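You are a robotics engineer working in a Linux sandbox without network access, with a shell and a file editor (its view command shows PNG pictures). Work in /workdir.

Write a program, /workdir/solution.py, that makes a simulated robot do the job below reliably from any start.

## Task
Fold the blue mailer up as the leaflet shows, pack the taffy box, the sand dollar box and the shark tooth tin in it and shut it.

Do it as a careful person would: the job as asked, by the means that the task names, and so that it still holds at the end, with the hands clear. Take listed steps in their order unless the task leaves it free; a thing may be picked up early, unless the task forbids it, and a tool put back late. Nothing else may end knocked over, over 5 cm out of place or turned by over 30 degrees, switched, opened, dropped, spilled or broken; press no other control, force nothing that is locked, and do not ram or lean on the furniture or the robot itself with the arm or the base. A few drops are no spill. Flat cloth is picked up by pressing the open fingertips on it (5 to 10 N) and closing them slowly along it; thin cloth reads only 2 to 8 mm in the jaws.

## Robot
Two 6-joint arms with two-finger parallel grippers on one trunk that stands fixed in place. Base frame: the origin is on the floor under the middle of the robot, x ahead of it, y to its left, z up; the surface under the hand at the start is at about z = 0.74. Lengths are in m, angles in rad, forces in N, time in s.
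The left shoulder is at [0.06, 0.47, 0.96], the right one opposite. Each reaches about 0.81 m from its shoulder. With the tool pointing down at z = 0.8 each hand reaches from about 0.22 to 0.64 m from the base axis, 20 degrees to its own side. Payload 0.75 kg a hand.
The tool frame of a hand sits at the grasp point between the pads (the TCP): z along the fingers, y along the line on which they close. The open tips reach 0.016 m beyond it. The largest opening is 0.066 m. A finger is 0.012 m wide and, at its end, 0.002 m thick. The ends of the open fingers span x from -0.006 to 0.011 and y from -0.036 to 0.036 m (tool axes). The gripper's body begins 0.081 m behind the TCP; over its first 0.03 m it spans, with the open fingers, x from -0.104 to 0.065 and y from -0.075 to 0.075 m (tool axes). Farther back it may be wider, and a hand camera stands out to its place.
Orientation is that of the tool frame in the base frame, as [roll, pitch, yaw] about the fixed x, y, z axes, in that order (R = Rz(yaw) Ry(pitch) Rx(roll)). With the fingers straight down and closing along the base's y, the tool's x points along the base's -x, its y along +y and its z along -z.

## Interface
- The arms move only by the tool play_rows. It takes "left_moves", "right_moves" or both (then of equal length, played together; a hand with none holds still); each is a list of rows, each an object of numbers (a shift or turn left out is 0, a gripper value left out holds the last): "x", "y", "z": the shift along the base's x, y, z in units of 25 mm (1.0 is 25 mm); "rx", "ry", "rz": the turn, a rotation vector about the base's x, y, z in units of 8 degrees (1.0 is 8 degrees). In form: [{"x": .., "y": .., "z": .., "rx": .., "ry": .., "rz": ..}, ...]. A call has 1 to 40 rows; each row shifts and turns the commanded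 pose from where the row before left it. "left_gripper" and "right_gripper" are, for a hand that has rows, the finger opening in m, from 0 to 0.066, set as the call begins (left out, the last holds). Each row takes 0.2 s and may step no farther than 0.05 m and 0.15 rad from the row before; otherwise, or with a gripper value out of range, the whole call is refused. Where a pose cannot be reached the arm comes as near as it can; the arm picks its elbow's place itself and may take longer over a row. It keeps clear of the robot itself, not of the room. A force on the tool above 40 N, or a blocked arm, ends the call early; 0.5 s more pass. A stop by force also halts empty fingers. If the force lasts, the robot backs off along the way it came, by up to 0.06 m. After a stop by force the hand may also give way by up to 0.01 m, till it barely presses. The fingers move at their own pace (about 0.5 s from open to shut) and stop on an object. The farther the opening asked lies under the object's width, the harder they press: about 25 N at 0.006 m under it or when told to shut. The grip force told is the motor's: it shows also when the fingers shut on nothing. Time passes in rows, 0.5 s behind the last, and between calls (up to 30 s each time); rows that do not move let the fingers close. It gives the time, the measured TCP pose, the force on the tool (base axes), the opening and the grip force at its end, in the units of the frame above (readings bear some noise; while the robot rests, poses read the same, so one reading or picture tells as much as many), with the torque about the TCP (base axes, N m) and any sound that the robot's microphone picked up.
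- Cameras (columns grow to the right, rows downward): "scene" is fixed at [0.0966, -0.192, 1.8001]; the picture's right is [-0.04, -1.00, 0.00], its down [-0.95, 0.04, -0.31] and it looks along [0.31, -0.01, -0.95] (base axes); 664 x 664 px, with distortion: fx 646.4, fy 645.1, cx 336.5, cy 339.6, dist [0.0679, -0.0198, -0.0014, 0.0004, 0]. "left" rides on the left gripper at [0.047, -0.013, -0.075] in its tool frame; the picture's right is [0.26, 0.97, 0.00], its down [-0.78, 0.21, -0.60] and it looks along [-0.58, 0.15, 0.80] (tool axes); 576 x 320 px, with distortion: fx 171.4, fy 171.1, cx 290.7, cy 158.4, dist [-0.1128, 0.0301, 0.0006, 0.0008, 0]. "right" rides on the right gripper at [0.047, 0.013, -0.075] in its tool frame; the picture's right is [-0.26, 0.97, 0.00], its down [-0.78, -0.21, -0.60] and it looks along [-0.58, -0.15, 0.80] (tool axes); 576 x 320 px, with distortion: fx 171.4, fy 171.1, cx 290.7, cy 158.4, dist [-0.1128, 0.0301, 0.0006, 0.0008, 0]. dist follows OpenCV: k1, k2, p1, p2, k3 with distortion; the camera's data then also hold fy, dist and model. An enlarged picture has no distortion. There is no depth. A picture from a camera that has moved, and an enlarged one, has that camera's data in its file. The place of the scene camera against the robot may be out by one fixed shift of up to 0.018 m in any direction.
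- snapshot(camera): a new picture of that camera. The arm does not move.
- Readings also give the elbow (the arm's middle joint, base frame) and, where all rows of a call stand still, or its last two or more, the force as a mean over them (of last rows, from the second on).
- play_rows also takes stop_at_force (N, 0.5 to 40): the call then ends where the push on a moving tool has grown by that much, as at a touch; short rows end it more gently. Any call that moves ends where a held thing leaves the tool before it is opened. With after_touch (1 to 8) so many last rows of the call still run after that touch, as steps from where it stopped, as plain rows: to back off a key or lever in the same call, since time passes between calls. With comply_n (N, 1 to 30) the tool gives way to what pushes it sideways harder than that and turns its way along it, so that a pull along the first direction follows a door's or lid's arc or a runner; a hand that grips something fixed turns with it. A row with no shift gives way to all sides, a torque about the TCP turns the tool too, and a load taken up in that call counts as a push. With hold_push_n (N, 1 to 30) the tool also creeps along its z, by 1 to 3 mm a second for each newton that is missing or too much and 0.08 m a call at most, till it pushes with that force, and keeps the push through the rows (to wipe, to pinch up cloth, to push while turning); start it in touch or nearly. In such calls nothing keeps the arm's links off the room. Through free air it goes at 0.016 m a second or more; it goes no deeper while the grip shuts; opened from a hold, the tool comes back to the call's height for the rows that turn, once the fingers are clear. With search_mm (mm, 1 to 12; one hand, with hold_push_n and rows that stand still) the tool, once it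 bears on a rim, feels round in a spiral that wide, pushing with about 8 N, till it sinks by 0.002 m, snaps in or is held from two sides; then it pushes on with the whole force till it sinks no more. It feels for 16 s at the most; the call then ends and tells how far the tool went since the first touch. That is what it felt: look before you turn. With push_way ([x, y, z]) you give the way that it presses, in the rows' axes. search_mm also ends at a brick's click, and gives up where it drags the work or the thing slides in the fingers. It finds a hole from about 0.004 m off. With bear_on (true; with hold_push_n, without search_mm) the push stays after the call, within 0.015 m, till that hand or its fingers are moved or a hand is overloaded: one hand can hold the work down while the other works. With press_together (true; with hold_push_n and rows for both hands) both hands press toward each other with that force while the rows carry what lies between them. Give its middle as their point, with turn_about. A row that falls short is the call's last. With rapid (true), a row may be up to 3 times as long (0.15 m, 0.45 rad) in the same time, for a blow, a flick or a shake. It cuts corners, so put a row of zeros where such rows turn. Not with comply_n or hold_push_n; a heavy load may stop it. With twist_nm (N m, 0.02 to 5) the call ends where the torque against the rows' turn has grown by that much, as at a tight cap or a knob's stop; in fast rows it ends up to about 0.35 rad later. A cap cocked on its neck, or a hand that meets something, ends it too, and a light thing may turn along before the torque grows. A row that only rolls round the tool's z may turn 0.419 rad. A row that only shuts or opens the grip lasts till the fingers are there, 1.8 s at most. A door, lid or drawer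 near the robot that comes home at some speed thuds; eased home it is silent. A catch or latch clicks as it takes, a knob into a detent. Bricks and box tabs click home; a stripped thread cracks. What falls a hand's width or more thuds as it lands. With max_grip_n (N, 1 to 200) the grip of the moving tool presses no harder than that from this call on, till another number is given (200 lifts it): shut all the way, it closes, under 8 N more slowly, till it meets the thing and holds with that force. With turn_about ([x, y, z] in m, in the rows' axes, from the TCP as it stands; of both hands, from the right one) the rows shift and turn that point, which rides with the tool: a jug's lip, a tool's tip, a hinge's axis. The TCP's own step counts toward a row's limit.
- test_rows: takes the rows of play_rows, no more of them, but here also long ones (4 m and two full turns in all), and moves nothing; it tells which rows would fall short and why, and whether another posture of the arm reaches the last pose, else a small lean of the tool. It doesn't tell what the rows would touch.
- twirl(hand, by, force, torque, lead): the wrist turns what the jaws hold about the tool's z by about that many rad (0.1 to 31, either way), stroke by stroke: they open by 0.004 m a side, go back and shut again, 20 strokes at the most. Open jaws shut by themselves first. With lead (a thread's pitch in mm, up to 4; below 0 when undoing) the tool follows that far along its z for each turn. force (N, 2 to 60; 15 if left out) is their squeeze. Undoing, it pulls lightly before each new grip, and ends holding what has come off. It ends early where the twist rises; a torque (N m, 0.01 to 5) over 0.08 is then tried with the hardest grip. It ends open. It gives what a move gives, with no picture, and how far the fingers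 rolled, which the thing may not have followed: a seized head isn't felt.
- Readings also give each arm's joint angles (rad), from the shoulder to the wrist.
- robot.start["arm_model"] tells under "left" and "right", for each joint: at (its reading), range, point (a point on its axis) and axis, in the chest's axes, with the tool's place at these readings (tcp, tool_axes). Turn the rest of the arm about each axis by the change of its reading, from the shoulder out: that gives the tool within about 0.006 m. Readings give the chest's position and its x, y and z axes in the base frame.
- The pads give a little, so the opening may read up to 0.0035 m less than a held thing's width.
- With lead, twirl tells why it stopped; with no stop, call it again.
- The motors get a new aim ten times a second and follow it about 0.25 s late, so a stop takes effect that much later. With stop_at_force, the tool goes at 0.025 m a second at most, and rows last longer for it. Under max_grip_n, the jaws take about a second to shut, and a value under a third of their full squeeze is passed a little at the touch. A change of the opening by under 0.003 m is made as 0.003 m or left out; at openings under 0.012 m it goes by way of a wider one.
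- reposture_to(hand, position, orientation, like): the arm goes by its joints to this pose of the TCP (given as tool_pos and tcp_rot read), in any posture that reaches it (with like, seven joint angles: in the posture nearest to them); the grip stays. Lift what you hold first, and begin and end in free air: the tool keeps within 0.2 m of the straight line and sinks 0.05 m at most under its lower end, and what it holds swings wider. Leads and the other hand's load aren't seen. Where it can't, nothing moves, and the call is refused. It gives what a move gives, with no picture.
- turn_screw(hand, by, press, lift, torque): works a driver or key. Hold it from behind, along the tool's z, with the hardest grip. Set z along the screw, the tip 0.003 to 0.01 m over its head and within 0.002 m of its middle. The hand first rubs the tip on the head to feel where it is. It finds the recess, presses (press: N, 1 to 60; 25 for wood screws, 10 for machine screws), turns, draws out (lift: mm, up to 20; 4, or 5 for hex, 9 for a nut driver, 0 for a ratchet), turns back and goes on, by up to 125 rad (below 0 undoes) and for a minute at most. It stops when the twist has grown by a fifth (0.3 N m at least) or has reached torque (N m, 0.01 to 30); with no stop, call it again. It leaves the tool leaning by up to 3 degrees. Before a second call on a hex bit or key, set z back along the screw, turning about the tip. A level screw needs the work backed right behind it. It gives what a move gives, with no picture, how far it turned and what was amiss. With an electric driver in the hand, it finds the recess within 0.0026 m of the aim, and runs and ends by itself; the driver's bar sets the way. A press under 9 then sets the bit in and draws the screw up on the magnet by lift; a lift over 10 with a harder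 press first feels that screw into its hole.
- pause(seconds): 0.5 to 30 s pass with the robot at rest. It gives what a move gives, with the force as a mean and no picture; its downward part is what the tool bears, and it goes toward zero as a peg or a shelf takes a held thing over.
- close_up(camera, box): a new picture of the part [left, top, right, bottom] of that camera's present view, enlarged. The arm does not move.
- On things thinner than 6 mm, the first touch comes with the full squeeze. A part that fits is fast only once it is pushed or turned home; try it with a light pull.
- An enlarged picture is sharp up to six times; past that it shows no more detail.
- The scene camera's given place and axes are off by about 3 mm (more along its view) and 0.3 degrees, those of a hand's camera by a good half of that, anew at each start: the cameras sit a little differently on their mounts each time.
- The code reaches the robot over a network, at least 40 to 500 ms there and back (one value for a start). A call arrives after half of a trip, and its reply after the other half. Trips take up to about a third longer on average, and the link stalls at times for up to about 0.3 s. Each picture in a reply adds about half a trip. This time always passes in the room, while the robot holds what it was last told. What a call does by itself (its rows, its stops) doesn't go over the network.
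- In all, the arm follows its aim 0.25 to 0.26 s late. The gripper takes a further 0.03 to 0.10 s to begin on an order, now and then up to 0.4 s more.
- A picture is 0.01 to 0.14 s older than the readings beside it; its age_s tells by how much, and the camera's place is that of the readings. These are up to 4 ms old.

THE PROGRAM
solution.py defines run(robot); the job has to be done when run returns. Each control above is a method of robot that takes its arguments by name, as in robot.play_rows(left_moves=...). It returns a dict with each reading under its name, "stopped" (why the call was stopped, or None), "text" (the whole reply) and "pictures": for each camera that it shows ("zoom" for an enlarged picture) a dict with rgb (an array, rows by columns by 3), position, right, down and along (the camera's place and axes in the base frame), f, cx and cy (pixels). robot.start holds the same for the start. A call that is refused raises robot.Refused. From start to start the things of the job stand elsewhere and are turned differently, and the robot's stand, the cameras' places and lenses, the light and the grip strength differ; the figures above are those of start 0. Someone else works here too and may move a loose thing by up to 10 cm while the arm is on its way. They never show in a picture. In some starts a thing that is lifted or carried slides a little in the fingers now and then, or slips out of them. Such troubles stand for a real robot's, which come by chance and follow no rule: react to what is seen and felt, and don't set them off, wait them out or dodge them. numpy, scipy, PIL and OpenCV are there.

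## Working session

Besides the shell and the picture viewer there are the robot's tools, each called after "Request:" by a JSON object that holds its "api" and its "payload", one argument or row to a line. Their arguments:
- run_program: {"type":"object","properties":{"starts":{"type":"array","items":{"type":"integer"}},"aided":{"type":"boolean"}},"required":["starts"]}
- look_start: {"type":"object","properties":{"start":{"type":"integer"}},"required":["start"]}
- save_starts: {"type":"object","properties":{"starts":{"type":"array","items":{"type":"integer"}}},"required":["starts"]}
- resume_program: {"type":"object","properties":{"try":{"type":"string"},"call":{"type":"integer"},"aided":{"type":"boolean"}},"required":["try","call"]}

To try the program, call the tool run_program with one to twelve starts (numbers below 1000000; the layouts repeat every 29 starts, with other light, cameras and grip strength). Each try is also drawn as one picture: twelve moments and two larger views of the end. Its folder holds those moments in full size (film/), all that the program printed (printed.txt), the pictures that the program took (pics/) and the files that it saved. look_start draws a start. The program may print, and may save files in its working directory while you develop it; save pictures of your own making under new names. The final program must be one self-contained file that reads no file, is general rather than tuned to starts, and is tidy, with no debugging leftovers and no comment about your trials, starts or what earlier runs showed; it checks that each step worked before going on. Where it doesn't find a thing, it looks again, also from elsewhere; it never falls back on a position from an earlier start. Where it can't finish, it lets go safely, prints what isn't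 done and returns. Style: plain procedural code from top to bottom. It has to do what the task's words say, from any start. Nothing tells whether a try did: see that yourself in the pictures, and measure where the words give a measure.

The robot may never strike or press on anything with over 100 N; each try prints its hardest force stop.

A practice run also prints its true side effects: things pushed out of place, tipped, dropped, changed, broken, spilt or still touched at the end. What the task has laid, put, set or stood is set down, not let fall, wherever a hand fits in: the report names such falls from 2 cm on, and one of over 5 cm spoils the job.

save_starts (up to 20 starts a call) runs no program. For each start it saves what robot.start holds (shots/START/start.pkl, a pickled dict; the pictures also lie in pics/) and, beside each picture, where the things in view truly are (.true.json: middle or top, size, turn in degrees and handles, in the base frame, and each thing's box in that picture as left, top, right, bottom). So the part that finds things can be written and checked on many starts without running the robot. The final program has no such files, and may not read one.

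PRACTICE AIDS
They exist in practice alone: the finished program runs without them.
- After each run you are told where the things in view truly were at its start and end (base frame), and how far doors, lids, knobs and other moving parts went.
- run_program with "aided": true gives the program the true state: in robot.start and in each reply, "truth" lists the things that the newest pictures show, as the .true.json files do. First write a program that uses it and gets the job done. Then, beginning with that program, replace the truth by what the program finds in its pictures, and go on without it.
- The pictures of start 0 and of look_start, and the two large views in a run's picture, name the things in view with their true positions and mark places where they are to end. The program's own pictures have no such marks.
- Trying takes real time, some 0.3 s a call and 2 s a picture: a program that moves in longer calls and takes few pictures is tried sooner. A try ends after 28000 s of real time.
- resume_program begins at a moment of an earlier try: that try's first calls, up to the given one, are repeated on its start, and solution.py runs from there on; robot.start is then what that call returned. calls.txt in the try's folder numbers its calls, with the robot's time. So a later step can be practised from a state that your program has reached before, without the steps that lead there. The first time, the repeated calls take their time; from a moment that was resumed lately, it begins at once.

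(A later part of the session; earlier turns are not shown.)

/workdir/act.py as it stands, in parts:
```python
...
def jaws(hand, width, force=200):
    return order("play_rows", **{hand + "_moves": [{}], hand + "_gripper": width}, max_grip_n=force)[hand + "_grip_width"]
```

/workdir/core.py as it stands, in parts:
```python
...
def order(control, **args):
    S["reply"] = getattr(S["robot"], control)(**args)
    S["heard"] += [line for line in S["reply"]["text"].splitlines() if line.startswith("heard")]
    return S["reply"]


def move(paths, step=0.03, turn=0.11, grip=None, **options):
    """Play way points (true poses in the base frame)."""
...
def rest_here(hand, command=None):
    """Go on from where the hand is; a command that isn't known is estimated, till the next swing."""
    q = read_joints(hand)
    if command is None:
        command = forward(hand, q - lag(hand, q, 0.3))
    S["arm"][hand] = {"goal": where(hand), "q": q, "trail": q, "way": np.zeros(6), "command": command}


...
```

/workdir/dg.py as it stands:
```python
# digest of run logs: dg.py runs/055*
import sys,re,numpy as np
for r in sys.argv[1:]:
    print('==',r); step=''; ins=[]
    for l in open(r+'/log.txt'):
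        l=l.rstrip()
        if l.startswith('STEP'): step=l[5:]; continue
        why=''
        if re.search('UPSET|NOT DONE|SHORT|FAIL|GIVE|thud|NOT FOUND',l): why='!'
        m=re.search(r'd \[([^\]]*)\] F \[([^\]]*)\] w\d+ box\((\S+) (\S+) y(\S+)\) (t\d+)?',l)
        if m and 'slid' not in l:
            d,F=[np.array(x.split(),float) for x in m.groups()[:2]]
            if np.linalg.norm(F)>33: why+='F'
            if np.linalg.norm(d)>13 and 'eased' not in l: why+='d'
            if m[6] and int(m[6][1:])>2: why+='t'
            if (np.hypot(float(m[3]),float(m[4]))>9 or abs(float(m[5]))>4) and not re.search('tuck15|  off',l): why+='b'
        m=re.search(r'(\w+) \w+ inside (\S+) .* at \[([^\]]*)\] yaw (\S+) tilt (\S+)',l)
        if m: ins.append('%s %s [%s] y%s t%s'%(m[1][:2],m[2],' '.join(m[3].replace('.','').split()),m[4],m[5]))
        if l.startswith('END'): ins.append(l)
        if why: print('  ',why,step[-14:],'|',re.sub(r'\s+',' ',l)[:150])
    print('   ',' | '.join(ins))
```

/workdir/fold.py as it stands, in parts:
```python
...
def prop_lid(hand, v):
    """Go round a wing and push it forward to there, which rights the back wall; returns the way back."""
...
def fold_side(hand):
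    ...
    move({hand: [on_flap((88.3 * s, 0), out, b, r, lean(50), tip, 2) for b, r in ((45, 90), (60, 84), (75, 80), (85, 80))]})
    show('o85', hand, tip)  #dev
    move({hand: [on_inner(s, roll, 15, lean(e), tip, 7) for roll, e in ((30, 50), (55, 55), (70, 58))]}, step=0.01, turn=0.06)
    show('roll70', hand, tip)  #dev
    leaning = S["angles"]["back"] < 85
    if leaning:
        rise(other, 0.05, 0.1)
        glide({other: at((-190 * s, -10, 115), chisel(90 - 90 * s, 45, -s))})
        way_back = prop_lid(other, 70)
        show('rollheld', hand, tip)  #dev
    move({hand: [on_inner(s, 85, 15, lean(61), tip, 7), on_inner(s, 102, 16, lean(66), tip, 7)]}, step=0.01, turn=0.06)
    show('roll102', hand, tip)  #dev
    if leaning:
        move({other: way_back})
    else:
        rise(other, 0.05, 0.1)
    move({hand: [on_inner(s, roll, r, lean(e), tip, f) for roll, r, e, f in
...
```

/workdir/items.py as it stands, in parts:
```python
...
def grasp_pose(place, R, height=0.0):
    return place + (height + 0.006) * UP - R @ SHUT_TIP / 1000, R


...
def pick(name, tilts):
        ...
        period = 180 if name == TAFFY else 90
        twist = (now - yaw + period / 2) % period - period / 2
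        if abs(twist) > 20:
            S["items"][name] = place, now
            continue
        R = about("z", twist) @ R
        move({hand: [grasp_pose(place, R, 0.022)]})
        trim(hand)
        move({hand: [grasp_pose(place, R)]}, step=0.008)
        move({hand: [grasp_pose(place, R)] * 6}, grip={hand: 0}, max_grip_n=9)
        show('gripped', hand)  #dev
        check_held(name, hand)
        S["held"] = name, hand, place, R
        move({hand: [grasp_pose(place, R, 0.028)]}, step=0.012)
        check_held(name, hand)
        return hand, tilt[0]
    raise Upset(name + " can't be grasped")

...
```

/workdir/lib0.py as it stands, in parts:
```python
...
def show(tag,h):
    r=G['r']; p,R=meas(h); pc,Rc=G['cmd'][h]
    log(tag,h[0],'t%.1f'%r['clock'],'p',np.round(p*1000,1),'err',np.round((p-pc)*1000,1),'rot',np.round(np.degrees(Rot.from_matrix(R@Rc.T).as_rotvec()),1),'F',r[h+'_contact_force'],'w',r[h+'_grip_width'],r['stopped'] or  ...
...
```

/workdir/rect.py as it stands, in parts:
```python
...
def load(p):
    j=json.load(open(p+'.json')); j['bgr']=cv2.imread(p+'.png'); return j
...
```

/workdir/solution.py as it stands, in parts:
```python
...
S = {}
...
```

Request:
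{"api": "run_program", "payload": {
  "starts": [3008,3023,3024],
  "aided": true
}}

```text
start 3008: the program ran to its end; ended at 1163 s after 689 calls; force stops 1, the hardest at 42 N; side effects: none; picture: runs/088_start3008/film.png
truly, at the start (base frame, m): blue mailer middle [0.264, -0.031, 0.741], turned -103.0 degrees; taffy box middle [0.466, 0.21, 0.748], turned 27.0 degrees; blue mailer inside top [0.268, -0.031, 0.743], turned -103.0 degrees; sand dollar box middle [0.434, -0.297, 0.748], turned 170.0 degrees; shark tooth tin middle [0.341, -0.385, 0.748], turned 59.0 degrees; blue mailer left back ear middle [0.364, 0.057, 0.741], turned to 0.0 degrees (shut 90.0, open 0.0); blue mailer left outer wall middle [0.289, 0.084, 0.741], turned to -0.0 degrees (shut 90.0, open 0.0); blue mailer left wall top middle [0.297, 0.116, 0.741], turned to -0.0 degrees (shut 90.0, open 0.0); blue mailer left inner wall middle [0.304, 0.146, 0.741], turned to -0.0 degrees (shut 90.0, open 0.0); blue mailer left lid wing middle [0.441, 0.03, 0.741], turned to 0.0 degrees (shut 90.0, open 0.0); blue mailer back wall middle [0.342, -0.048, 0.741], turned to -0.0 degrees (shut 90.0, open 0.0); blue mailer left front ear middle [0.21, 0.092, 0.741], turned to -0.0 degrees (shut 90.0, open 0.0); blue mailer lid middle [0.419, -0.066, 0.741], turned to -0.0 degrees (shut 90.0, open 0.0); blue mailer front wall middle [0.185, -0.013, 0.741], turned to 0.0 degrees (shut 90.0, open 0.0); blue mailer right lid wing middle [0.398, -0.161, 0.741], turned to 0.0 degrees (shut 90.0, open 0.0); leaflet middle [0.639, -0.382, 0.873], turned -75.0 degrees
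truly, at the end (base frame, m): blue mailer left wall top middle [0.385, 0.09, 0.8], turned to 82.5 degrees (shut 90.0, open 0.0); blue mailer right wall top middle [0.383, -0.08, 0.799], turned to 94.9 degrees (shut 90.0, open 0.0); blue mailer left outer wall middle [0.385, 0.093, 0.771], turned to 89.6 degrees (shut 90.0, open 0.0); blue mailer left inner wall middle [0.385, 0.086, 0.772], turned to 96.7 degrees (shut 90.0, open 0.0); blue mailer right outer wall middle [0.383, -0.084, 0.771], turned to 89.5 degrees (shut 90.0, open 0.0); blue mailer right lid wing middle [0.385, -0.069, 0.776], turned to 99.0 degrees (shut 90.0, open 0.0); blue mailer lid middle [0.385, 0.005, 0.797], turned to 91.5 degrees (shut 90.0, open 0.0); leaflet middle [0.644, -0.377, 0.873], turned -77.0 degrees; blue mailer front wall middle [0.333, 0.005, 0.77], turned to 89.3 degrees (shut 90.0, open 0.0); blue mailer tuck flap middle [0.336, 0.005, 0.769], turned to 88.0 degrees (shut 90.0, open 0.0); blue mailer back wall middle [0.435, 0.004, 0.771], turned to 91.1 degrees (shut 90.0, open 0.0)
truly, parts that move: blue mailer left back ear turns from 90 (shut) to 0 (open) degrees: 0 at the start, -45.3 to 154.4 on the way, 89.5 at the end; blue mailer left outer wall turns from 90 (shut) to 0 (open) degrees: -0 at the start, -0 to 90.4 on the way, 89.6 at the end; blue mailer left wall top turns from 90 (shut) to 0 (open) degrees: -0 at the start, -0 to 99.1 on the way, 82.5 at the end; blue mailer left inner wall turns from 90 (shut) to 0 (open) degrees: -0 at the start, -0.1 to 110.4 on the way, 96.7 at the end; blue mailer left lid wing turns from 90 (shut) to 0 (open) degrees: 0 at the start, -26.2 to 162 on the way, 92.6 at the end; blue mailer back wall turns from 90 (shut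) to 0 (open) degrees: -0 at the start, -0 to 151.1 on the way, 91.1 at the end; blue mailer left front ear turns from 90 (shut) to 0 (open) degrees: -0 at the start, -38.7 to 158.7 on the way, 89.4 at the end; blue mailer lid turns from 90 (shut) to 0 (open) degrees: -0 at the start, -53.1 to 91.5 on the way, 91.5 at the end
packing the taffy box: stopped in row 1 (left hand): the force on the tool passed its limit at 42 N (the readings are from after the stop); the commanded pose is now the measured one

start 3023: the program ran to its end; ended at 1113 s after 663 calls; force stops 0; side effects: none; picture: runs/088_start3023/film.png
truly, at the start (base frame, m): blue mailer middle [0.337, 0.014, 0.741], turned -127.0 degrees; taffy box middle [0.46, 0.309, 0.748], turned -120.0 degrees; blue mailer inside top [0.34, 0.012, 0.743], turned -127.0 degrees; sand dollar box middle [0.562, -0.231, 0.748], turned -94.0 degrees; shark tooth tin middle [0.408, -0.303, 0.748], turned 61.0 degrees; blue mailer left front ear middle [0.337, 0.147, 0.741], turned to -0.0 degrees (shut 90.0, open 0.0); blue mailer left outer wall middle [0.407, 0.108, 0.741], turned to -0.0 degrees (shut 90.0, open 0.0); blue mailer front wall middle [0.272, 0.062, 0.741], turned to 0.0 degrees (shut 90.0, open 0.0); blue mailer left wall top middle [0.426, 0.134, 0.741], turned to -0.0 degrees (shut 90.0, open 0.0); blue mailer left inner wall middle [0.445, 0.16, 0.741], turned to -0.0 degrees (shut 90.0, open 0.0); blue mailer left back ear middle [0.464, 0.053, 0.741], turned to 0.0 degrees (shut 90.0, open 0.0); blue mailer back wall middle [0.402, -0.034, 0.741], turned to -0.0 degrees (shut 90.0, open 0.0); blue mailer right wall top middle [0.248, -0.106, 0.741], turned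 to -0.0 degrees (shut 90.0, open 0.0); blue mailer right outer wall middle [0.267, -0.08, 0.741], turned to -0.0 degrees (shut 90.0, open 0.0); blue mailer right inner wall middle [0.229, -0.132, 0.741], turned to -0.0 degrees (shut 90.0, open 0.0); blue mailer right back ear middle [0.336, -0.119, 0.741], turned to 0.0 degrees (shut 90.0, open 0.0)
truly, at the end (base frame, m): blue mailer middle [0.4, -0.004, 0.741], turned -97.0 degrees; blue mailer right wall top middle [0.389, -0.088, 0.799], turned to 94.6 degrees (shut 90.0, open 0.0); blue mailer left wall top middle [0.411, 0.081, 0.8], turned to 89.2 degrees (shut 90.0, open 0.0); blue mailer right outer wall middle [0.389, -0.091, 0.771], turned to 89.5 degrees (shut 90.0, open 0.0); blue mailer left outer wall middle [0.411, 0.084, 0.771], turned to 89.5 degrees (shut 90.0, open 0.0); blue mailer right inner wall middle [0.389, -0.084, 0.771], turned to 84.6 degrees (shut 90.0, open 0.0); blue mailer left inner wall middle [0.41, 0.077, 0.771], turned to 90.1 degrees (shut 90.0, open 0.0); blue mailer right lid wing middle [0.392, -0.077, 0.776], turned to 98.7 degrees (shut 90.0, open 0.0); blue mailer left lid wing middle [0.41, 0.071, 0.776], turned to 95.6 degrees (shut 90.0, open 0.0); blue mailer right front ear middle [0.36, -0.084, 0.769], turned to 89.4 degrees (shut 90.0, open 0.0); blue mailer lid middle [0.4, -0.004, 0.797], turned to 91.5 degrees (shut 90.0, open 0.0); blue mailer front wall middle [0.348, 0.003, 0.77], turned to 89.3 degrees (shut 90.0, open 0.0); blue mailer tuck flap middle [0.351, 0.003, 0.769], turned to 88.1 degrees (shut 90.0, open 0.0); blue mailer back wall middle [0.45, -0.01, 0.771], turned to 91.1 degrees (shut 90.0, open 0.0); leaflet middle [0.721, -0.336, 0.873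], turned -89.0 degrees
truly, parts that move: blue mailer left front ear turns from 90 (shut) to 0 (open) degrees: -0 at the start, -28.9 to 159.6 on the way, 89.4 at the end; blue mailer left outer wall turns from 90 (shut) to 0 (open) degrees: -0 at the start, -0 to 90.4 on the way, 89.5 at the end; blue mailer front wall turns from 90 (shut) to 0 (open) degrees: 0 at the start, 0 to 147.2 on the way, 89.3 at the end; blue mailer left wall top turns from 90 (shut) to 0 (open) degrees: -0 at the start, -1 to 98.2 on the way, 89.2 at the end; blue mailer left inner wall turns from 90 (shut) to 0 (open) degrees: -0 at the start, -0.1 to 110.1 on the way, 90.1 at the end; blue mailer left back ear turns from 90 (shut) to 0 (open) degrees: 0 at the start, -43.4 to 152.6 on the way, 89.5 at the end; blue mailer back wall turns from 90 (shut) to 0 (open) degrees: -0 at the start, -0 to 150.6 on the way, 91.1 at the end; blue mailer right wall top turns from 90 (shut) to 0 (open) degrees: -0 at the start, -0.8 to 99 on the way, 94.6 at the end

start 3024: the program ran to its end; ended at 1052 s after 655 calls; force stops 0; side effects: none; picture: runs/088_start3024/film.png
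truly, at the start (base frame, m): blue mailer middle [0.331, -0.031, 0.741], turned -69.0 degrees; taffy box middle [0.614, 0.269, 0.748], turned -145.0 degrees; blue mailer inside top [0.335, -0.029, 0.743], turned -69.0 degrees; sand dollar box middle [0.57, -0.139, 0.748], turned 23.0 degrees; shark tooth tin middle [0.486, -0.273, 0.748], turned -151.0 degrees; blue mailer right inner wall middle [0.396, -0.2, 0.741], turned to -0.0 degrees (shut 90.0, open 0.0); blue mailer right wall top middle [0.384, -0.171, 0.741], turned to -0.0 degrees (shut 90.0, open 0.0); blue mailer right outer wall middle [0.373, -0.141, 0.741], turned to -0.0 degrees (shut 90.0, open 0.0); blue mailer right front ear middle [0.295, -0.159, 0.741], turned to -0.0 degrees (shut 90.0, open 0.0); blue mailer right back ear middle [0.443, -0.103, 0.741], turned to 0.0 degrees (shut 90.0, open 0.0); blue mailer left back ear middle [0.367, 0.098, 0.741], turned to 0.0 degrees (shut 90.0, open 0.0); blue mailer front wall middle [0.256, -0.059, 0.741], turned to 0.0 degrees (shut 90.0, open 0.0); blue mailer left outer wall middle [0.29, 0.079, 0.741], turned to -0.0 degrees (shut 90.0, open 0.0); blue mailer left wall top middle [0.278, 0.109, 0.741], turned to -0.0 degrees (shut 90.0, open 0.0); blue mailer left inner wall middle [0.267, 0.139, 0.741], turned to -0.0 degrees (shut 90.0, open 0.0); blue mailer left lid wing middle [0.446, 0.117, 0.741], turned to 0.0 degrees (shut 90.0, open 0.0)
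truly, at the end (base frame, m): blue mailer middle [0.385, -0.005, 0.742], turned -90.0 degrees; blue mailer right wall top middle [0.385, -0.09, 0.799], turned to 94.9 degrees (shut 90.0, open 0.0); blue mailer left wall top middle [0.385, 0.08, 0.799], turned to 93.2 degrees (shut 90.0, open 0.0); blue mailer right outer wall middle [0.385, -0.094, 0.771], turned to 89.5 degrees (shut 90.0, open 0.0); blue mailer left outer wall middle [0.385, 0.083, 0.771], turned to 89.5 degrees (shut 90.0, open 0.0); blue mailer right inner wall middle [0.385, -0.087, 0.771], turned to 84.3 degrees (shut 90.0, open 0.0); blue mailer right front ear middle [0.355, -0.09, 0.769], turned to 89.4 degrees (shut 90.0, open 0.0); blue mailer right lid wing middle [0.386, -0.079, 0.776], turned to 98.2 degrees (shut 90.0, open 0.0); blue mailer left inner wall middle [0.385, 0.076, 0.771], turned to 86.0 degrees (shut 90.0, open 0.0); blue mailer left lid wing middle [0.386, 0.069, 0.776], turned to 97.9 degrees (shut 90.0, open 0.0); blue mailer lid middle [0.385, -0.005, 0.797], turned to 91.4 degrees (shut 90.0, open 0.0); blue mailer back wall middle [0.436, -0.005, 0.771], turned to 91.2 degrees (shut 90.0, open 0.0); blue mailer front wall middle [0.333, -0.005, 0.77], turned to 89.2 degrees (shut 90.0, open 0.0); blue mailer tuck flap middle [0.336, -0.005, 0.769], turned to 88.1 degrees (shut 90.0, open 0.0); leaflet middle [0.748, -0.229, 0.873], turned -86.0 degrees
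truly, parts that move: blue mailer right inner wall turns from 90 (shut) to 0 (open) degrees: -0 at the start, -0 to 111 on the way, 84.3 at the end; blue mailer right wall top turns from 90 (shut) to 0 (open) degrees: -0 at the start, -0.1 to 98.3 on the way, 94.9 at the end; blue mailer right outer wall turns from 90 (shut) to 0 (open) degrees: -0 at the start, -0 to 90.4 on the way, 89.5 at the end; blue mailer right front ear turns from 90 (shut) to 0 (open) degrees: -0 at the start, -33.4 to 158.5 on the way, 89.4 at the end; blue mailer right back ear turns from 90 (shut) to 0 (open) degrees: 0 at the start, -37 to 151.5 on the way, 89.5 at the end; blue mailer left back ear turns from 90 (shut) to 0 (open) degrees: 0 at the start, -37 to 155.5 on the way, 89.5 at the end; blue mailer front wall turns from 90 (shut) to 0 (open) degrees: 0 at the start, 0 to 148.2 on the way, 89.2 at the end; blue mailer left outer wall turns from 90 (shut) to 0 (open) degrees: -0 at the start, -0 to 90.4 on the way, 89.5 at the end
```

```bash
cd /workdir; python3 dg.py runs/088* | cut -c1-220; for d in runs/088*; do grep -E "rollprop|roll102" $d/log.txt | sed -n 3,5p | sed -E 's/ +/ /g' | cut -c1-130; done; sed -n '/STEP packing the taffy/,/STEP packing the sand/p' runs/088_start3008/log.txt | cut -c1-170
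```

```text
== runs/088_start3008
   !  the left ears |  LOOK 26 FAIL err(0.1 -0.1 y0.0) moved 1 mis 0.00646 1.06e+03 lFE=88(-1) lBE=104(+17) F=89(+0) B=88(+1) Lid=-24(-2) rBE=80(-6)
   b  the left side |  rollprop r tip [106 72 108] d [ 2 2 -2] F [-6 13 -6] w0 box(1 -6 y-5) B=91 lI=23 lT=75
   b  the left side |  roll102 l tip [-68 -4 52] d [-2 -4 -6] F [-4 -5 7] w48 box(1 -6 y-5) lI=30 lT=99
   b  the left side |  roll130 l tip [-47 1 27] d [-3 1 -3] F [-7 -4 5] w48 box(1 -6 y-5) lI=38
   b  the left side |  pinch l tip [-73 -1 23] d [ 0 -1 -2] F [7 6 0] w39 box(-3 -7 y-5) lI=45
   b  the left side |  pinch l tip [-76 -3 19] d [ 1 -3 -3] F [11 6 -4] w29 box(-1 -7 y-5) lI=57
   !  the taffy box | UPSET packing the taffy box stopped in row 1 (left hand): the force on the tool passed its limit at 42 N (the readings are from after the stop); the c
   ! utting the lid |  SHORT call 673 right row 1 (row 1: the arm can't take that pose from this posture; short by 0.0 m and 0.087 rad)
    ta 3.00 [-2 -2 11] y-1 t0 | do 2.32 [-31 -2 27] y0 t0 | to 2.79 [31 -2 27] y-45 t0 | END 91.5 88.0
== runs/088_start3023
   b utting the lid |  tuck143/116 l tip [ 19 -26 83] d [-6 10 -1] F [-12 -11 2] w58 box(3 11 y-8) B=87 Lid=62 Tuck=116
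   d utting the lid |  tuck157/114 l tip [ 18 -30 60] d [-7 11 -1] F [ 4 -2 4] w58 box(3 12 y-8) Lid=76
   ! utting the lid |  SHORT call 647 right row 1 (row 1: the arm can't take that pose from this posture; short by 0.0 m and 0.087 rad)
    ta 3.00 [0 -2 11] y0 t0 | do 2.02 [-32 -2 27] y1 t0 | to 2.30 [27 -2 27] y32 t0 | END 91.5 88.1
== runs/088_start3024
   d the front wall |  pried r tip [-38 -75 35] d [-16 25 1] F [-1 1 -5] w66 box(0 0 y-0) F=6
    ta 2.90 [-0 -2 11] y-1 t0 | do 1.70 [-27 -3 27] y0 t0 | to 3.00 [31 -2 27] y-16 t0 | END 91.4 88.1
 rollprop r tip [106 72 108] d [ 2 2 -2] F [-6 13 -6] w0 box(1 -6 y-5) B=91 lI=23 lT=75
 roll102 l tip [-68 -4 52] d [-2 -4 -6] F [-4 -5 7] w48 box(1 -6 y-5) lI=30 lT=99
 roll102 r tip [69 -3 51] d [ 3 -3 -8] F [ 4 -3 6] w48 box(-0 -0 y-0) rT=98
 rollprop r tip [107 74 108] d [ 3 4 -2] F [-4 14 -6] w0 box(1 -5 y-4) B=91 Lid=-20 lI=28 lT=67
 roll102 l tip [-69 -3 52] d [-3 -3 -6] F [-6 -6 7] w48 box(0 -5 y-4) lI=32 lT=98
 roll102 r tip [69 -3 51] d [ 4 -3 -7] F [ 6 -6 8] w48 box(-0 0 y-1) rT=99
 rollprop r tip [106 73 109] d [ 2 3 -1] F [-5 13 -6] w0 box(2 -4 y-3) B=92 lI=29 lT=66
 roll102 l tip [-67 -3 52] d [-2 -3 -6] F [-3 -2 6] w48 box(2 -4 y-4) Lid=-18 lI=33 lT=98
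 roll102 r tip [68 -4 52] d [ 3 -4 -7] F [ 6 -6 7] w48 box(0 0 y-0) rT=98
STEP packing the taffy box
  taffy box seen [0. 1. 0.] err [-1.  1.] y0
  STOP call 535 stopped in row 1 (left hand): the force on the tool passed its limit at 42 N (the readings are from after the 
UPSET packing the taffy box stopped in row 1 (left hand): the force on the tool passed its limit at 42 N (the readings are from after the stop); the commanded pose is now
STEP packing the taffy box
  LOOK 43  err(0.2 -0.6 y0.2) moved 0 mis 0.0203 701 Lid=-27(+2) Tuck=57(-4) lW=98(+5) rW=102(+3)
  taffy box seen [-1.  0.  0.] err [-0.  1.] y0
   gripped l tip [-501   13    6] d [-1  1  0] F [ 0 -1  4] w44 box(0 -1 y0)  Lid=-29
  LOOK 45  err(0.8 -0.7 y0.4) moved 1 mis 0.0338 426 
   down l tip [ 0 -3 10] d [ 0 -1  0] F [-12  -9   5] w44 box(1 -1 y0)  
  LOOK 46  err(0.3 -0.8 y0.4) moved 1 mis 0.0592 524 0.0592 524 lW=99(+6)
  taffy box inside 3.00 [-5. -2. -0.] at [-2. -2. 11.] yaw -1 tilt 0
CKPT packing the taffy box 587 t=947
STEP packing the sand dollar box
```

```bash
cd /workdir && head -c 600 runs/088_start3008/calls.txt; echo ...; grep -nE "^ *(53[0-8]|67[0-6])[ :.]" runs/088_start3008/calls.txt | cut -c1-260; grep -c SHORT runs/07[0-9]*/log.txt runs/066*/log.txt; grep -B6 -A3 SHORT runs/088_start3008/log.txt | cut -c1-150
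```

```text
1 5.0 s play_rows
2 5.9 s reposture_to
3 6.8 s reposture_to
4 8.0 s pause
5 8.2 s snapshot
6 8.4 s snapshot
7 10.1 s play_rows
8 11.1 s reposture_to
9 12.0 s reposture_to
10 13.1 s pause
11 13.3 s snapshot
12 13.6 s snapshot
13 15.4 s play_rows
14 16.2 s reposture_to
15 17.1 s reposture_to
16 18.3 s pause
17 18.5 s snapshot
18 18.7 s snapshot
19 19.0 s close_up
20 25.5 s play_rows
21 26.7 s pause
22 26.8 s snapshot
23 28.8 s play_rows
24 30.0 s pause
25 30.2 s snapshot
26 33.1 s play_rows
27 34.3 s pause
28 34.4 s snapshot
29 36.4 s play_rows
30 37.6 s pause
31 37.8 s snapshot
32 39.5 s play_r...
530:530 867.2 s play_rows
531:531 868.4 s pause
532:532 868.6 s snapshot
533:533 869.9 s play_rows
534:534 871.1 s play_rows
535:535 873.6 s play_rows
536:536 875.4 s play_rows
537:537 876.9 s play_rows
538:538 880.6 s play_rows
670:670 1102.0 s pause
671:671 1103.9 s play_rows
672:672 1105.0 s play_rows
673:673 1106.9 s play_rows
674:674 1107.8 s play_rows
675:675 1109.1 s play_rows
676:676 1114.2 s play_rows
runs/070_start3005/log.txt:0
runs/071_start3005/log.txt:0
runs/072_start3008/log.txt:1
runs/073_start3008/log.txt:1
runs/076_start3023/log.txt:0
runs/076_start3024/log.txt:0
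runs/077_start3023/log.txt:0
runs/078_start3023/log.txt:0
runs/079_start3023/log.txt:0
runs/066_start3002/log.txt:0
runs/066_start3005/log.txt:0
runs/066_start3008/log.txt:1
   tuck150/116 l tip [ 23 -37  71] d [-2  1 -1] F [-6 -9  4] w58 box(-0 0 y-1)  Lid=72
   tuck157/114 l tip [ 23 -38  60] d [-2  2 -2] F [ 0 -5  6] w58 box(-0 0 y-1)  Lid=78
   off l tip [ 25 -70 118] d [ 0  0 -2] F [ 4  2 -6] w57 box(-0 0 y-1)  B=89 Lid=73 Tuck=100
  LOOK 55  err(-0.3 -0.7 y-0.4) moved 1 mis 0.0512 427 0.0512 427 Lid=74(+1) Tuck=103(+2)
   lid l tip [ -3 -34  58] d [-3 -2  2] F [-9 -7 21] w0 box(-0 -1 y-0)  Lid=92 Tuck=88
   up l tip [ -1 -18 105] d [-1  0 -2] F [ 5  3 -7] w0 box(-0 -1 y-0)  
  SHORT call 673 right row 1 (row 1: the arm can't take that pose from this posture; short by 0.0 m and 0.087 rad)
  LOOK 56  err(-0.1 -0.7 y-0.2) moved 4 mis 0.00953 485 Lid=91(-1) Tuck=89(+1)
CKPT shutting the lid 684 t=1130
  LOOK 57  err(-0.2 -0.7 y-0.3) moved 0 mis 0.0103 480 
```

```bash
cd /workdir && ls runs/088_start3008/ | grep -E "taff|ck_5" ; ls runs/088_start3008/pics | grep -E "^5[2-5]" | grep png | head -20; cat > t40.py <<'E'
import pickle,glob,sys,numpy as np,cv2
G={}; exec(open('solution.py').read(),G); S=G['S']
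ims=[]
for f in sorted(glob.glob(sys.argv[1]+'/v*_taff.pkl'))[-2:]:
    d=pickle.load(open(f,'rb')); S['error']=d['error']; v=d['views'][0]
    p,R=G['true_pose'](v['name'],v['q']); t=d['truth']['taffy box']
    print(f[-12:],d['n'],'p',p.round(4),'z',R[:,2].round(2),'y',R[:,1].round(2),'q',np.degrees(v['q']).round(),t['centre'],t['yaw'],t.get('tilt'),d['gauge'])
    ims.append(v['rgb'][:,:,::-1])
cv2.imwrite('m1.png',np.hstack(ims))
E
python3 t40.py runs/088_start3008; grep -nE "^ *(53[5-9]|54[0-9]|55[0-9]|56[0-9]) " runs/088_start3008/calls.txt | awk '{printf "%s %s %s | ",$1,$2,$4}' | sed 's/[0-9]*://g'
```

```text
ck_507_818.7_0.384.pkl
ck_529_863.5_0.383.pkl
ck_587_946.7_0.384.pkl
v06_taff.pkl
v07_taff.pkl
v42_taff.pkl
v44_taff.pkl
532_left.png
533_right.png
534_zoom.png
539_left.png
540_right.png
541_zoom.png
555_left.png
556_right.png
557_zoom.png
v42_taff.pkl 532 p [0.3766 0.4552 0.8314] z [-0.02  0.   -1.  ] y [0. 1. 0.] q [ -2.  10. 126.  -2.  47.  -3.] [0.368, 0.457, 0.748] 180.0 0 [-0.0051  0.0007  0.    ]
v44_taff.pkl 566 p [0.4067 0.4998 0.8308] z [-0.03  0.   -1.  ] y [ 0.11  0.99 -0.  ] q [  6.  15. 119.  -1.  50.  11.] [0.398, 0.502, 0.748] 174.0 0 [-0.0051  0.0007  0.    ]
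535 873.6 play_rows | 536 875.4 play_rows | 537 876.9 play_rows | 538 880.6 play_rows | 539 881.5 reposture_to | 540 882.4 reposture_to | 541 883.5 pause | 542 883.8 snapshot | 543 884.0 snapshot | 544 884.3 close_up | 545 887.3 play_rows | 546 888.2 reposture_to | 547 889.1 reposture_to | 548 890.3 pause | 549 890.4 snapshot | 550 890.7 snapshot | 551 892.5 play_rows | 552 893.4 reposture_to | 553 894.3 reposture_to | 554 895.5 pause | 555 895.6 snapshot | 556 895.9 snapshot | 557 897.6 play_rows | 558 898.7 reposture_to | 559 899.6 reposture_to | 560 900.7 pause | 561 900.9 snapshot | 562 901.1 snapshot | 563 901.3 close_up | 564 905.5 play_rows | 565 906.7 pause | 566 906.8 snapshot | 567 908.1 play_rows | 568 909.4 play_rows | 569 912.9 play_rows | 
```

View /workdir/m1.png

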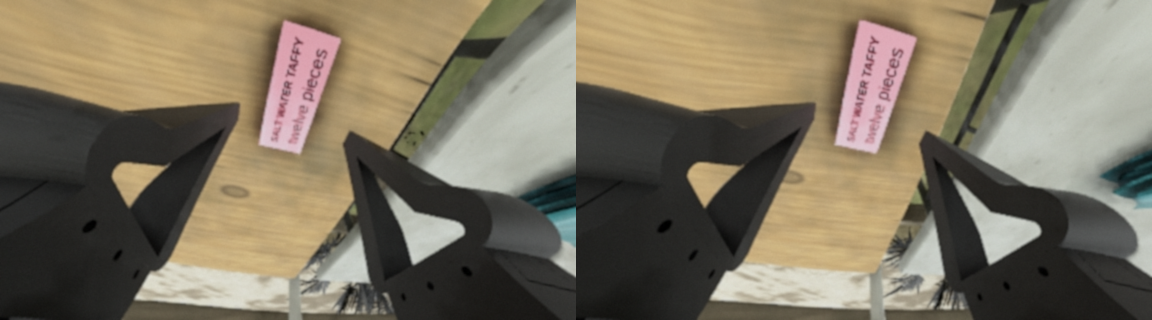

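```bash
cd /workdir && grep -n "jaws(" core.py act.py start.py items.py fold.py lid.py main.py | cut -c1-120; cat runs/05[3-9]*/log.txt runs/0[6-9]*/log.txt | grep -A1 "STOP call" | grep -v "^--" | awk '/STOP/{s=$0; sub(/.*hand\): /,"",s); s=substr(s,1,30); next}{print s" -> "$1}' | sort | uniq -c | sort -rn | head; cat runs/05[3-9]*/log.txt runs/0[6-9]*/log.txt | grep -B1 "SHORT" | grep -v "^--" | awk '/SHORT/{print p; next}{p=$1" "$2}' | sort | uniq -c | sort -rn | head
```

```text
act.py:111:def jaws(hand, width, force=200):
fold.py:183:    jaws(hand, 0, 12)
fold.py:191:    jaws(hand, 0.03)
fold.py:366:        jaws(hand, 0)
fold.py:372:        jaws(hand, 0.024)
lid.py:36:    jaws(hand, 0)
lid.py:42:    jaws(hand, 0.02)
lid.py:143:    jaws("right", 0.019)
main.py:12:            jaws(hand, min(OPEN, S["reply"][hand + "_grip_width"] + 0.008))
     51 the held thing left the tool;  -> pinch
      6 the held thing left the tool;  -> UPSET
      4 the force on the tool passed i -> UPSET
      1 the held thing left the tool;  -> TEXT
      1 the force on the tool passed i -> stop
      6 to turn
      5 up l
      4 taffy box
      1 UPSET setting
```

```bash
cd /workdir && python3 - <<'E'
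s=open('act.py').read()
s=s.replace('''    return order("play_rows", **{hand + "_moves": [{}], hand + "_gripper": width}, max_grip_n=force)[hand + "_grip_width"]
''','''    if order("play_rows", **{hand + "_moves": [{}], hand + "_gripper": width}, max_grip_n=force)["stopped"]:
        rest_here(hand)
''');open('act.py','w').write(s)
s=open('items.py').read()
s=s.replace('''        move({hand: [grasp_pose(place, R)]}, step=0.008)
''','''        show('above', hand)  #dev
        move({hand: [grasp_pose(place, R)]}, step=0.003, stop_at_force=18)
        show('around', hand)  #dev
''');open('items.py','w').write(s)
s=open('fold.py').read().replace('prop_lid(other, 70)','prop_lid(other, 74)');open('fold.py','w').write(s)
E
cat e34.py; echo 'UNTIL="laying"' > e39.py; ./B e39.py
```

```text
UNTIL="right side"
```

Request:
{"api": "run_program", "payload": {
  "starts": [3002,3005,3012],
  "aided": true
}}

```text
start 3002: the program ran to its end; ended at 234 s after 150 calls; force stops 0; side effects: none; picture: runs/089_start3002/film.png
truly, at the start (base frame, m): blue mailer middle [0.354, 0.026, 0.741], turned -38.0 degrees; taffy box middle [0.326, 0.311, 0.748], turned -83.0 degrees; blue mailer inside top [0.356, 0.029, 0.743], turned -38.0 degrees; sand dollar box middle [0.502, -0.181, 0.748], turned -9.0 degrees; shark tooth tin middle [0.64, -0.259, 0.748], turned 79.0 degrees; blue mailer front wall middle [0.305, -0.037, 0.741], turned to 0.0 degrees (shut 90.0, open 0.0); blue mailer left outer wall middle [0.261, 0.098, 0.741], turned to -0.0 degrees (shut 90.0, open 0.0); blue mailer left wall top middle [0.235, 0.118, 0.741], turned to -0.0 degrees (shut 90.0, open 0.0); blue mailer left inner wall middle [0.21, 0.137, 0.741], turned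 to -0.0 degrees (shut 90.0, open 0.0); blue mailer left back ear middle [0.317, 0.155, 0.741], turned to 0.0 degrees (shut 90.0, open 0.0); blue mailer right front ear middle [0.39, -0.102, 0.741], turned to -0.0 degrees (shut 90.0, open 0.0); blue mailer left front ear middle [0.22, 0.03, 0.741], turned to -0.0 degrees (shut 90.0, open 0.0); blue mailer back wall middle [0.403, 0.09, 0.741], turned to -0.0 degrees (shut 90.0, open 0.0); blue mailer left lid wing middle [0.374, 0.213, 0.741], turned to 0.0 degrees (shut 90.0, open 0.0); blue mailer right outer wall middle [0.447, -0.046, 0.741], turned to -0.0 degrees (shut 90.0, open 0.0); blue mailer right wall top middle [0.472, -0.065, 0.741], turned to -0.0 degrees (shut 90.0, open 0.0)
truly, at the end (base frame, m): blue mailer middle [0.394, -0.039, 0.742], turned -2.0 degrees; taffy box middle [0.376, 0.459, 0.748], turned 1.0 degrees; blue mailer inside top [0.394, -0.035, 0.743], turned -2.0 degrees; sand dollar box middle [0.543, -0.264, 0.748], turned 0.0 degrees; shark tooth tin middle [0.64, -0.259, 0.748], turned 79.0 degrees; blue mailer front wall middle [0.391, -0.119, 0.742], turned to -0.0 degrees (shut 90.0, open 0.0); blue mailer back wall middle [0.397, 0.042, 0.742], turned to -0.0 degrees (shut 90.0, open 0.0); blue mailer lid middle [0.4, 0.121, 0.742], turned to 0.0 degrees (shut 90.0, open 0.0); blue mailer left back ear middle [0.29, 0.045, 0.742], turned to 0.1 degrees (shut 90.0, open 0.0); blue mailer right front ear middle [0.498, -0.122, 0.742], turned to 0.0 degrees (shut 90.0, open 0.0); blue mailer left lid wing middle [0.302, 0.125, 0.742], turned to 0.1 degrees (shut 90.0, open 0.0); blue mailer left front ear middle [0.284, -0.114, 0.742], turned to 0.1 degrees (shut 90.0, open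 0.0); blue mailer right back ear middle [0.505, 0.036, 0.742], turned to 0.1 degrees (shut 90.0, open 0.0); blue mailer right lid wing middle [0.498, 0.117, 0.742], turned to 0.1 degrees (shut 90.0, open 0.0); blue mailer tuck flap middle [0.403, 0.196, 0.742], turned to 0.0 degrees (shut 90.0, open 0.0); blue mailer right outer wall middle [0.511, -0.044, 0.742], turned to 0.0 degrees (shut 90.0, open 0.0)
truly, parts that move: blue mailer front wall turns from 90 (shut) to 0 (open) degrees: 0 at the start, 0 to 0 on the way, -0 at the end; blue mailer left outer wall turns from 90 (shut) to 0 (open) degrees: -0 at the start, -0 to -0 on the way, 0 at the end; blue mailer left wall top turns from 90 (shut) to 0 (open) degrees: -0 at the start, -0 to -0 on the way, 0 at the end; blue mailer left inner wall turns from 90 (shut) to 0 (open) degrees: -0 at the start, -0 to -0 on the way, 0 at the end; blue mailer left back ear turns from 90 (shut) to 0 (open) degrees: 0 at the start, 0 to 0.1 on the way, 0.1 at the end; blue mailer right front ear turns from 90 (shut) to 0 (open) degrees: -0 at the start, -0 to -0 on the way, 0 at the end; blue mailer left front ear turns from 90 (shut) to 0 (open) degrees: -0 at the start, -0 to 0.1 on the way, 0.1 at the end; blue mailer back wall turns from 90 (shut) to 0 (open) degrees: -0 at the start, -0 to -0 on the way, -0 at the end

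start 3005: the program ran to its end; ended at 222 s after 174 calls; force stops 0; side effects: none; picture: runs/089_start3005/film.png
truly, at the start (base frame, m): blue mailer middle [0.316, -0.068, 0.741], turned -102.0 degrees; taffy box middle [0.525, 0.178, 0.748], turned 147.0 degrees; blue mailer inside top [0.32, -0.069, 0.743], turned -102.0 degrees; sand dollar box middle [0.64, -0.143, 0.748], turned 126.0 degrees; shark tooth tin middle [0.401, -0.276, 0.748], turned 128.0 degrees; blue mailer left wall top middle [0.348, 0.078, 0.741], turned to -0.0 degrees (shut 90.0, open 0.0); blue mailer left inner wall middle [0.354, 0.109, 0.741], turned to -0.0 degrees (shut 90.0, open 0.0); blue mailer left outer wall middle [0.341, 0.047, 0.741], turned to -0.0 degrees (shut 90.0, open 0.0); blue mailer left front ear middle [0.261, 0.054, 0.741], turned to -0.0 degrees (shut 90.0, open 0.0); blue mailer left back ear middle [0.416, 0.02, 0.741], turned to 0.0 degrees (shut 90.0, open 0.0); blue mailer right back ear middle [0.37, -0.19, 0.741], turned to 0.0 degrees (shut 90.0, open 0.0); blue mailer right lid wing middle [0.451, -0.198, 0.741], turned to 0.0 degrees (shut 90.0, open 0.0); blue mailer right inner wall middle [0.277, -0.245, 0.741], turned to -0.0 degrees (shut 90.0, open 0.0); blue mailer right wall top middle [0.284, -0.215, 0.741], turned to -0.0 degrees (shut 90.0, open 0.0); blue mailer front wall middle [0.237, -0.051, 0.741], turned to 0.0 degrees (shut 90.0, open 0.0); blue mailer left lid wing middle [0.493, -0.007, 0.741], turned to 0.0 degrees (shut 90.0, open 0.0)
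truly, at the end (base frame, m): blue mailer middle [0.396, -0.037, 0.742], turned 0.0 degrees; taffy box middle [0.363, 0.461, 0.748], turned -179.0 degrees; blue mailer inside top [0.396, -0.033, 0.743], turned 0.0 degrees; sand dollar box middle [0.474, -0.444, 0.748], turned -179.0 degrees; shark tooth tin middle [0.375, -0.429, 0.748], turned 98.0 degrees; blue mailer front wall middle [0.397, -0.117, 0.742], turned to 0.0 degrees (shut 90.0, open 0.0); blue mailer back wall middle [0.396, 0.044, 0.742], turned to -0.0 degrees (shut 90.0, open 0.0); blue mailer lid middle [0.395, 0.123, 0.742], turned to 0.0 degrees (shut 90.0, open 0.0); blue mailer left back ear middle [0.288, 0.042, 0.742], turned to 0.1 degrees (shut 90.0, open 0.0); blue mailer right front ear middle [0.504, -0.115, 0.742], turned to 0.0 degrees (shut 90.0, open 0.0); blue mailer left front ear middle [0.289, -0.116, 0.742], turned to 0.1 degrees (shut 90.0, open 0.0); blue mailer left lid wing middle [0.297, 0.122, 0.742], turned to 0.1 degrees (shut 90.0, open 0.0); blue mailer right back ear middle [0.503, 0.043, 0.742], turned to 0.1 degrees (shut 90.0, open 0.0); blue mailer right lid wing middle [0.493, 0.124, 0.742], turned to 0.1 degrees (shut 90.0, open 0.0); blue mailer tuck flap middle [0.395, 0.198, 0.742], turned to 0.0 degrees (shut 90.0, open 0.0); blue mailer right outer wall middle [0.514, -0.036, 0.742], turned to 0.0 degrees (shut 90.0, open 0.0)
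truly, parts that move: blue mailer left wall top turns from 90 (shut) to 0 (open) degrees: -0 at the start, -0 to 0.1 on the way, 0.1 at the end; blue mailer left inner wall turns from 90 (shut) to 0 (open) degrees: -0 at the start, -0 to -0 on the way, 0 at the end; blue mailer left outer wall turns from 90 (shut) to 0 (open) degrees: -0 at the start, -0 to -0 on the way, 0 at the end; blue mailer left front ear turns from 90 (shut) to 0 (open) degrees: -0 at the start, -0 to 0.1 on the way, 0.1 at the end; blue mailer left back ear turns from 90 (shut) to 0 (open) degrees: 0 at the start, 0 to 0.1 on the way, 0.1 at the end; blue mailer right back ear turns from 90 (shut) to 0 (open) degrees: 0 at the start, 0 to 0.1 on the way, 0.1 at the end; blue mailer right lid wing turns from 90 (shut) to 0 (open) degrees: 0 at the start, 0 to 0.1 on the way, 0.1 at the end; blue mailer right inner wall turns from 90 (shut) to 0 (open) degrees: -0 at the start, -0 to -0 on the way, 0 at the end

start 3012: the program ran to its end; ended at 255 s after 171 calls; force stops 0; side effects: none; picture: runs/089_start3012/film.png
truly, at the start (base frame, m): blue mailer middle [0.274, 0.008, 0.741], turned -80.0 degrees; taffy box middle [0.453, 0.275, 0.748], turned -115.0 degrees; blue mailer inside top [0.278, 0.009, 0.743], turned -80.0 degrees; sand dollar box middle [0.388, -0.289, 0.748], turned 31.0 degrees; shark tooth tin middle [0.29, -0.278, 0.748], turned -130.0 degrees; blue mailer left back ear middle [0.332, 0.128, 0.741], turned to 0.0 degrees (shut 90.0, open 0.0); blue mailer back wall middle [0.353, 0.023, 0.741], turned to -0.0 degrees (shut 90.0, open 0.0); blue mailer left lid wing middle [0.413, 0.133, 0.741], turned to 0.0 degrees (shut 90.0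, open 0.0); blue mailer lid middle [0.431, 0.037, 0.741], turned to -0.0 degrees (shut 90.0, open 0.0); blue mailer left outer wall middle [0.253, 0.123, 0.741], turned to -0.0 degrees (shut 90.0, open 0.0); blue mailer left wall top middle [0.247, 0.155, 0.741], turned to -0.0 degrees (shut 90.0, open 0.0); blue mailer right inner wall middle [0.307, -0.17, 0.741], turned to -0.0 degrees (shut 90.0, open 0.0); blue mailer left inner wall middle [0.241, 0.186, 0.741], turned to -0.0 degrees (shut 90.0, open 0.0); blue mailer tuck flap middle [0.505, 0.051, 0.741], turned to -0.0 degrees (shut 90.0, open 0.0); leaflet middle [0.686, -0.294, 0.873], turned -97.0 degrees; blue mailer right back ear middle [0.371, -0.083, 0.741], turned to 0.0 degrees (shut 90.0, open 0.0)
truly, at the end (base frame, m): blue mailer middle [0.396, -0.038, 0.742], turned -3.0 degrees; taffy box middle [0.381, 0.457, 0.748], turned 0.0 degrees; blue mailer inside top [0.396, -0.034, 0.743], turned -3.0 degrees; sand dollar box middle [0.465, -0.435, 0.748], turned 89.0 degrees; shark tooth tin middle [0.369, -0.434, 0.748], turned -175.0 degrees; blue mailer front wall middle [0.391, -0.118, 0.742], turned to -0.0 degrees (shut 90.0, open 0.0); blue mailer back wall middle [0.4, 0.042, 0.742], turned to -0.0 degrees (shut 90.0, open 0.0); blue mailer lid middle [0.405, 0.121, 0.742], turned to 0.0 degrees (shut 90.0, open 0.0); blue mailer left back ear middle [0.293, 0.047, 0.742], turned to 0.0 degrees (shut 90.0, open 0.0); blue mailer right front ear middle [0.498, -0.123, 0.742], turned to 0.0 degrees (shut 90.0, open 0.0); blue mailer left lid wing middle [0.307, 0.127, 0.742], turned to 0.1 degrees (shut 90.0, open 0.0); blue mailer left front ear middle [0.284, -0.111, 0.742], turned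 to 0.1 degrees (shut 90.0, open 0.0); blue mailer right back ear middle [0.508, 0.034, 0.742], turned to 0.1 degrees (shut 90.0, open 0.0); blue mailer right lid wing middle [0.503, 0.116, 0.742], turned to 0.1 degrees (shut 90.0, open 0.0); blue mailer tuck flap middle [0.41, 0.196, 0.742], turned to 0.0 degrees (shut 90.0, open 0.0); blue mailer right outer wall middle [0.513, -0.045, 0.742], turned to 0.0 degrees (shut 90.0, open 0.0)
truly, parts that move: blue mailer left back ear turns from 90 (shut) to 0 (open) degrees: 0 at the start, 0 to 0 on the way, 0 at the end; blue mailer back wall turns from 90 (shut) to 0 (open) degrees: -0 at the start, -0 to -0 on the way, -0 at the end; blue mailer left lid wing turns from 90 (shut) to 0 (open) degrees: 0 at the start, 0 to 0.1 on the way, 0.1 at the end; blue mailer lid turns from 90 (shut) to 0 (open) degrees: -0 at the start, -0 to -0 on the way, 0 at the end; blue mailer left outer wall turns from 90 (shut) to 0 (open) degrees: -0 at the start, -0 to -0 on the way, 0 at the end; blue mailer left wall top turns from 90 (shut) to 0 (open) degrees: -0 at the start, -0 to -0 on the way, 0 at the end; blue mailer right inner wall turns from 90 (shut) to 0 (open) degrees: -0 at the start, -0 to -0 on the way, 0 at the end; blue mailer left inner wall turns from 90 (shut) to 0 (open) degrees: -0 at the start, -0 to -0 on the way, 0 at the end
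```

```bash
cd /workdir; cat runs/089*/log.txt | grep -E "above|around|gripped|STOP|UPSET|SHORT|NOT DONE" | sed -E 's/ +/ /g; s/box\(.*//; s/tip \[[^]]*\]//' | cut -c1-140
```

```text
 above l  d [0 1 1] F [3 1 4] w66 
 around l  d [1 0 1] F [1 0 5] w66 
 gripped l  d [-1 0 0] F [0 0 3] w44 
 above r  d [ 1 -1 -1] F [1 2 4] w66 
 around r  d [ 1 -2 -1] F [1 2 4] w66 
 gripped r  d [ 0 -4 -5] F [ -4 -12 3] w51 
 above r  d [1 0 1] F [-2 2 4] w66 
 around r  d [0 1 1] F [1 0 4] w66 
 gripped r  d [0 0 0] F [ 2 -2 5] w52 
 above l  d [-1 -2 -2] F [0 2 3] w66 
 around l  d [1 0 0] F [-2 -5 4] w66 
 gripped l  d [ 1 1 -1] F [-2 -7 4] w44 
 above r  d [ 4 -2 -2] F [ 2 -2 4] w66 
 around r  d [2 0 0] F [ 4 -6 5] w66 
 gripped r  d [1 1 1] F [1 0 4] w51 
 above r  d [-1 1 1] F [-1 2 4] w66 
 around r  d [-1 1 1] F [-1 1 5] w66 
 gripped r  d [0 0 0] F [-2 2 3] w52 
 above r  d [0 1 1] F [-1 3 4] w66 
 around r  d [-1 0 1] F [0 2 4] w66 
 gripped r  d [-1 0 -1] F [-2 3 6] w51 
 above l  d [ 0 -2 -1] F [1 2 3] w66 
 around l  d [2 2 1] F [-1 -1 5] w66 
 gripped l  d [1 2 0] F [-1 0 5] w44 
```

```bash
cd /workdir && ./F && cp solution.py old/final_4.py && for f in core act start items fold lid main; do cp $f.py old/${f}_4.py; done; grep -nE "log\(|show\(|keep\(|open\(|truth|#" solution.py | head; cat t35.py
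```

```text
unused ['run'] dups []
undefined set()
1546 lines; long: [(1303, 126)]
556:    colour = np.log(cv2.GaussianBlur(view["rgb"], (0, 0), 0.7).astype(np.float32) + 5)
559:    wood = np.median(colour[pixels[:, 1], pixels[:, 0]], 0) if len(pixels) > 20 else np.log([185, 155, 110])
561:    glare = ramp(colour, np.log(245), np.log(256))
565:    view["cream"] = ramp(colour[..., 1] - min(wood[1], np.log(195)), 0.1, 0.25) * ramp(blue, 0.06, 0.14)
578:        hue, warm = np.log(red / green), 1.0 * (view["card"] < -0.9) * (red < 255)
import sys,glob,cv2,numpy as np
A=[];B=[]
for d in sorted(glob.glob('runs/%s_*'%sys.argv[1])):
    fs=sorted(glob.glob(d+'/pics/*_zoom.png'),key=lambda f:int(f.split('/')[-1].split('_')[0]))
    for L,f in ((A,fs[-5]),(B,fs[-1])):
        i=cv2.imread(f); h=i.shape[0]; i=cv2.resize(i[int(h*.27):int(h*.8),int(h*.22):int(h*.75)],(280,280),interpolation=cv2.INTER_AREA); cv2.putText(i,d[-4:],(4,18),0,.6,(0,0,255),2); L.append(i)
while len(A)%5: A.append(A[0]*0); B.append(A[0]*0)
cv2.imwrite(sys.argv[2],np.vstack([np.hstack(L[k:k+5]) for k in range(0,len(A),5) for L in (A,B)]))
```

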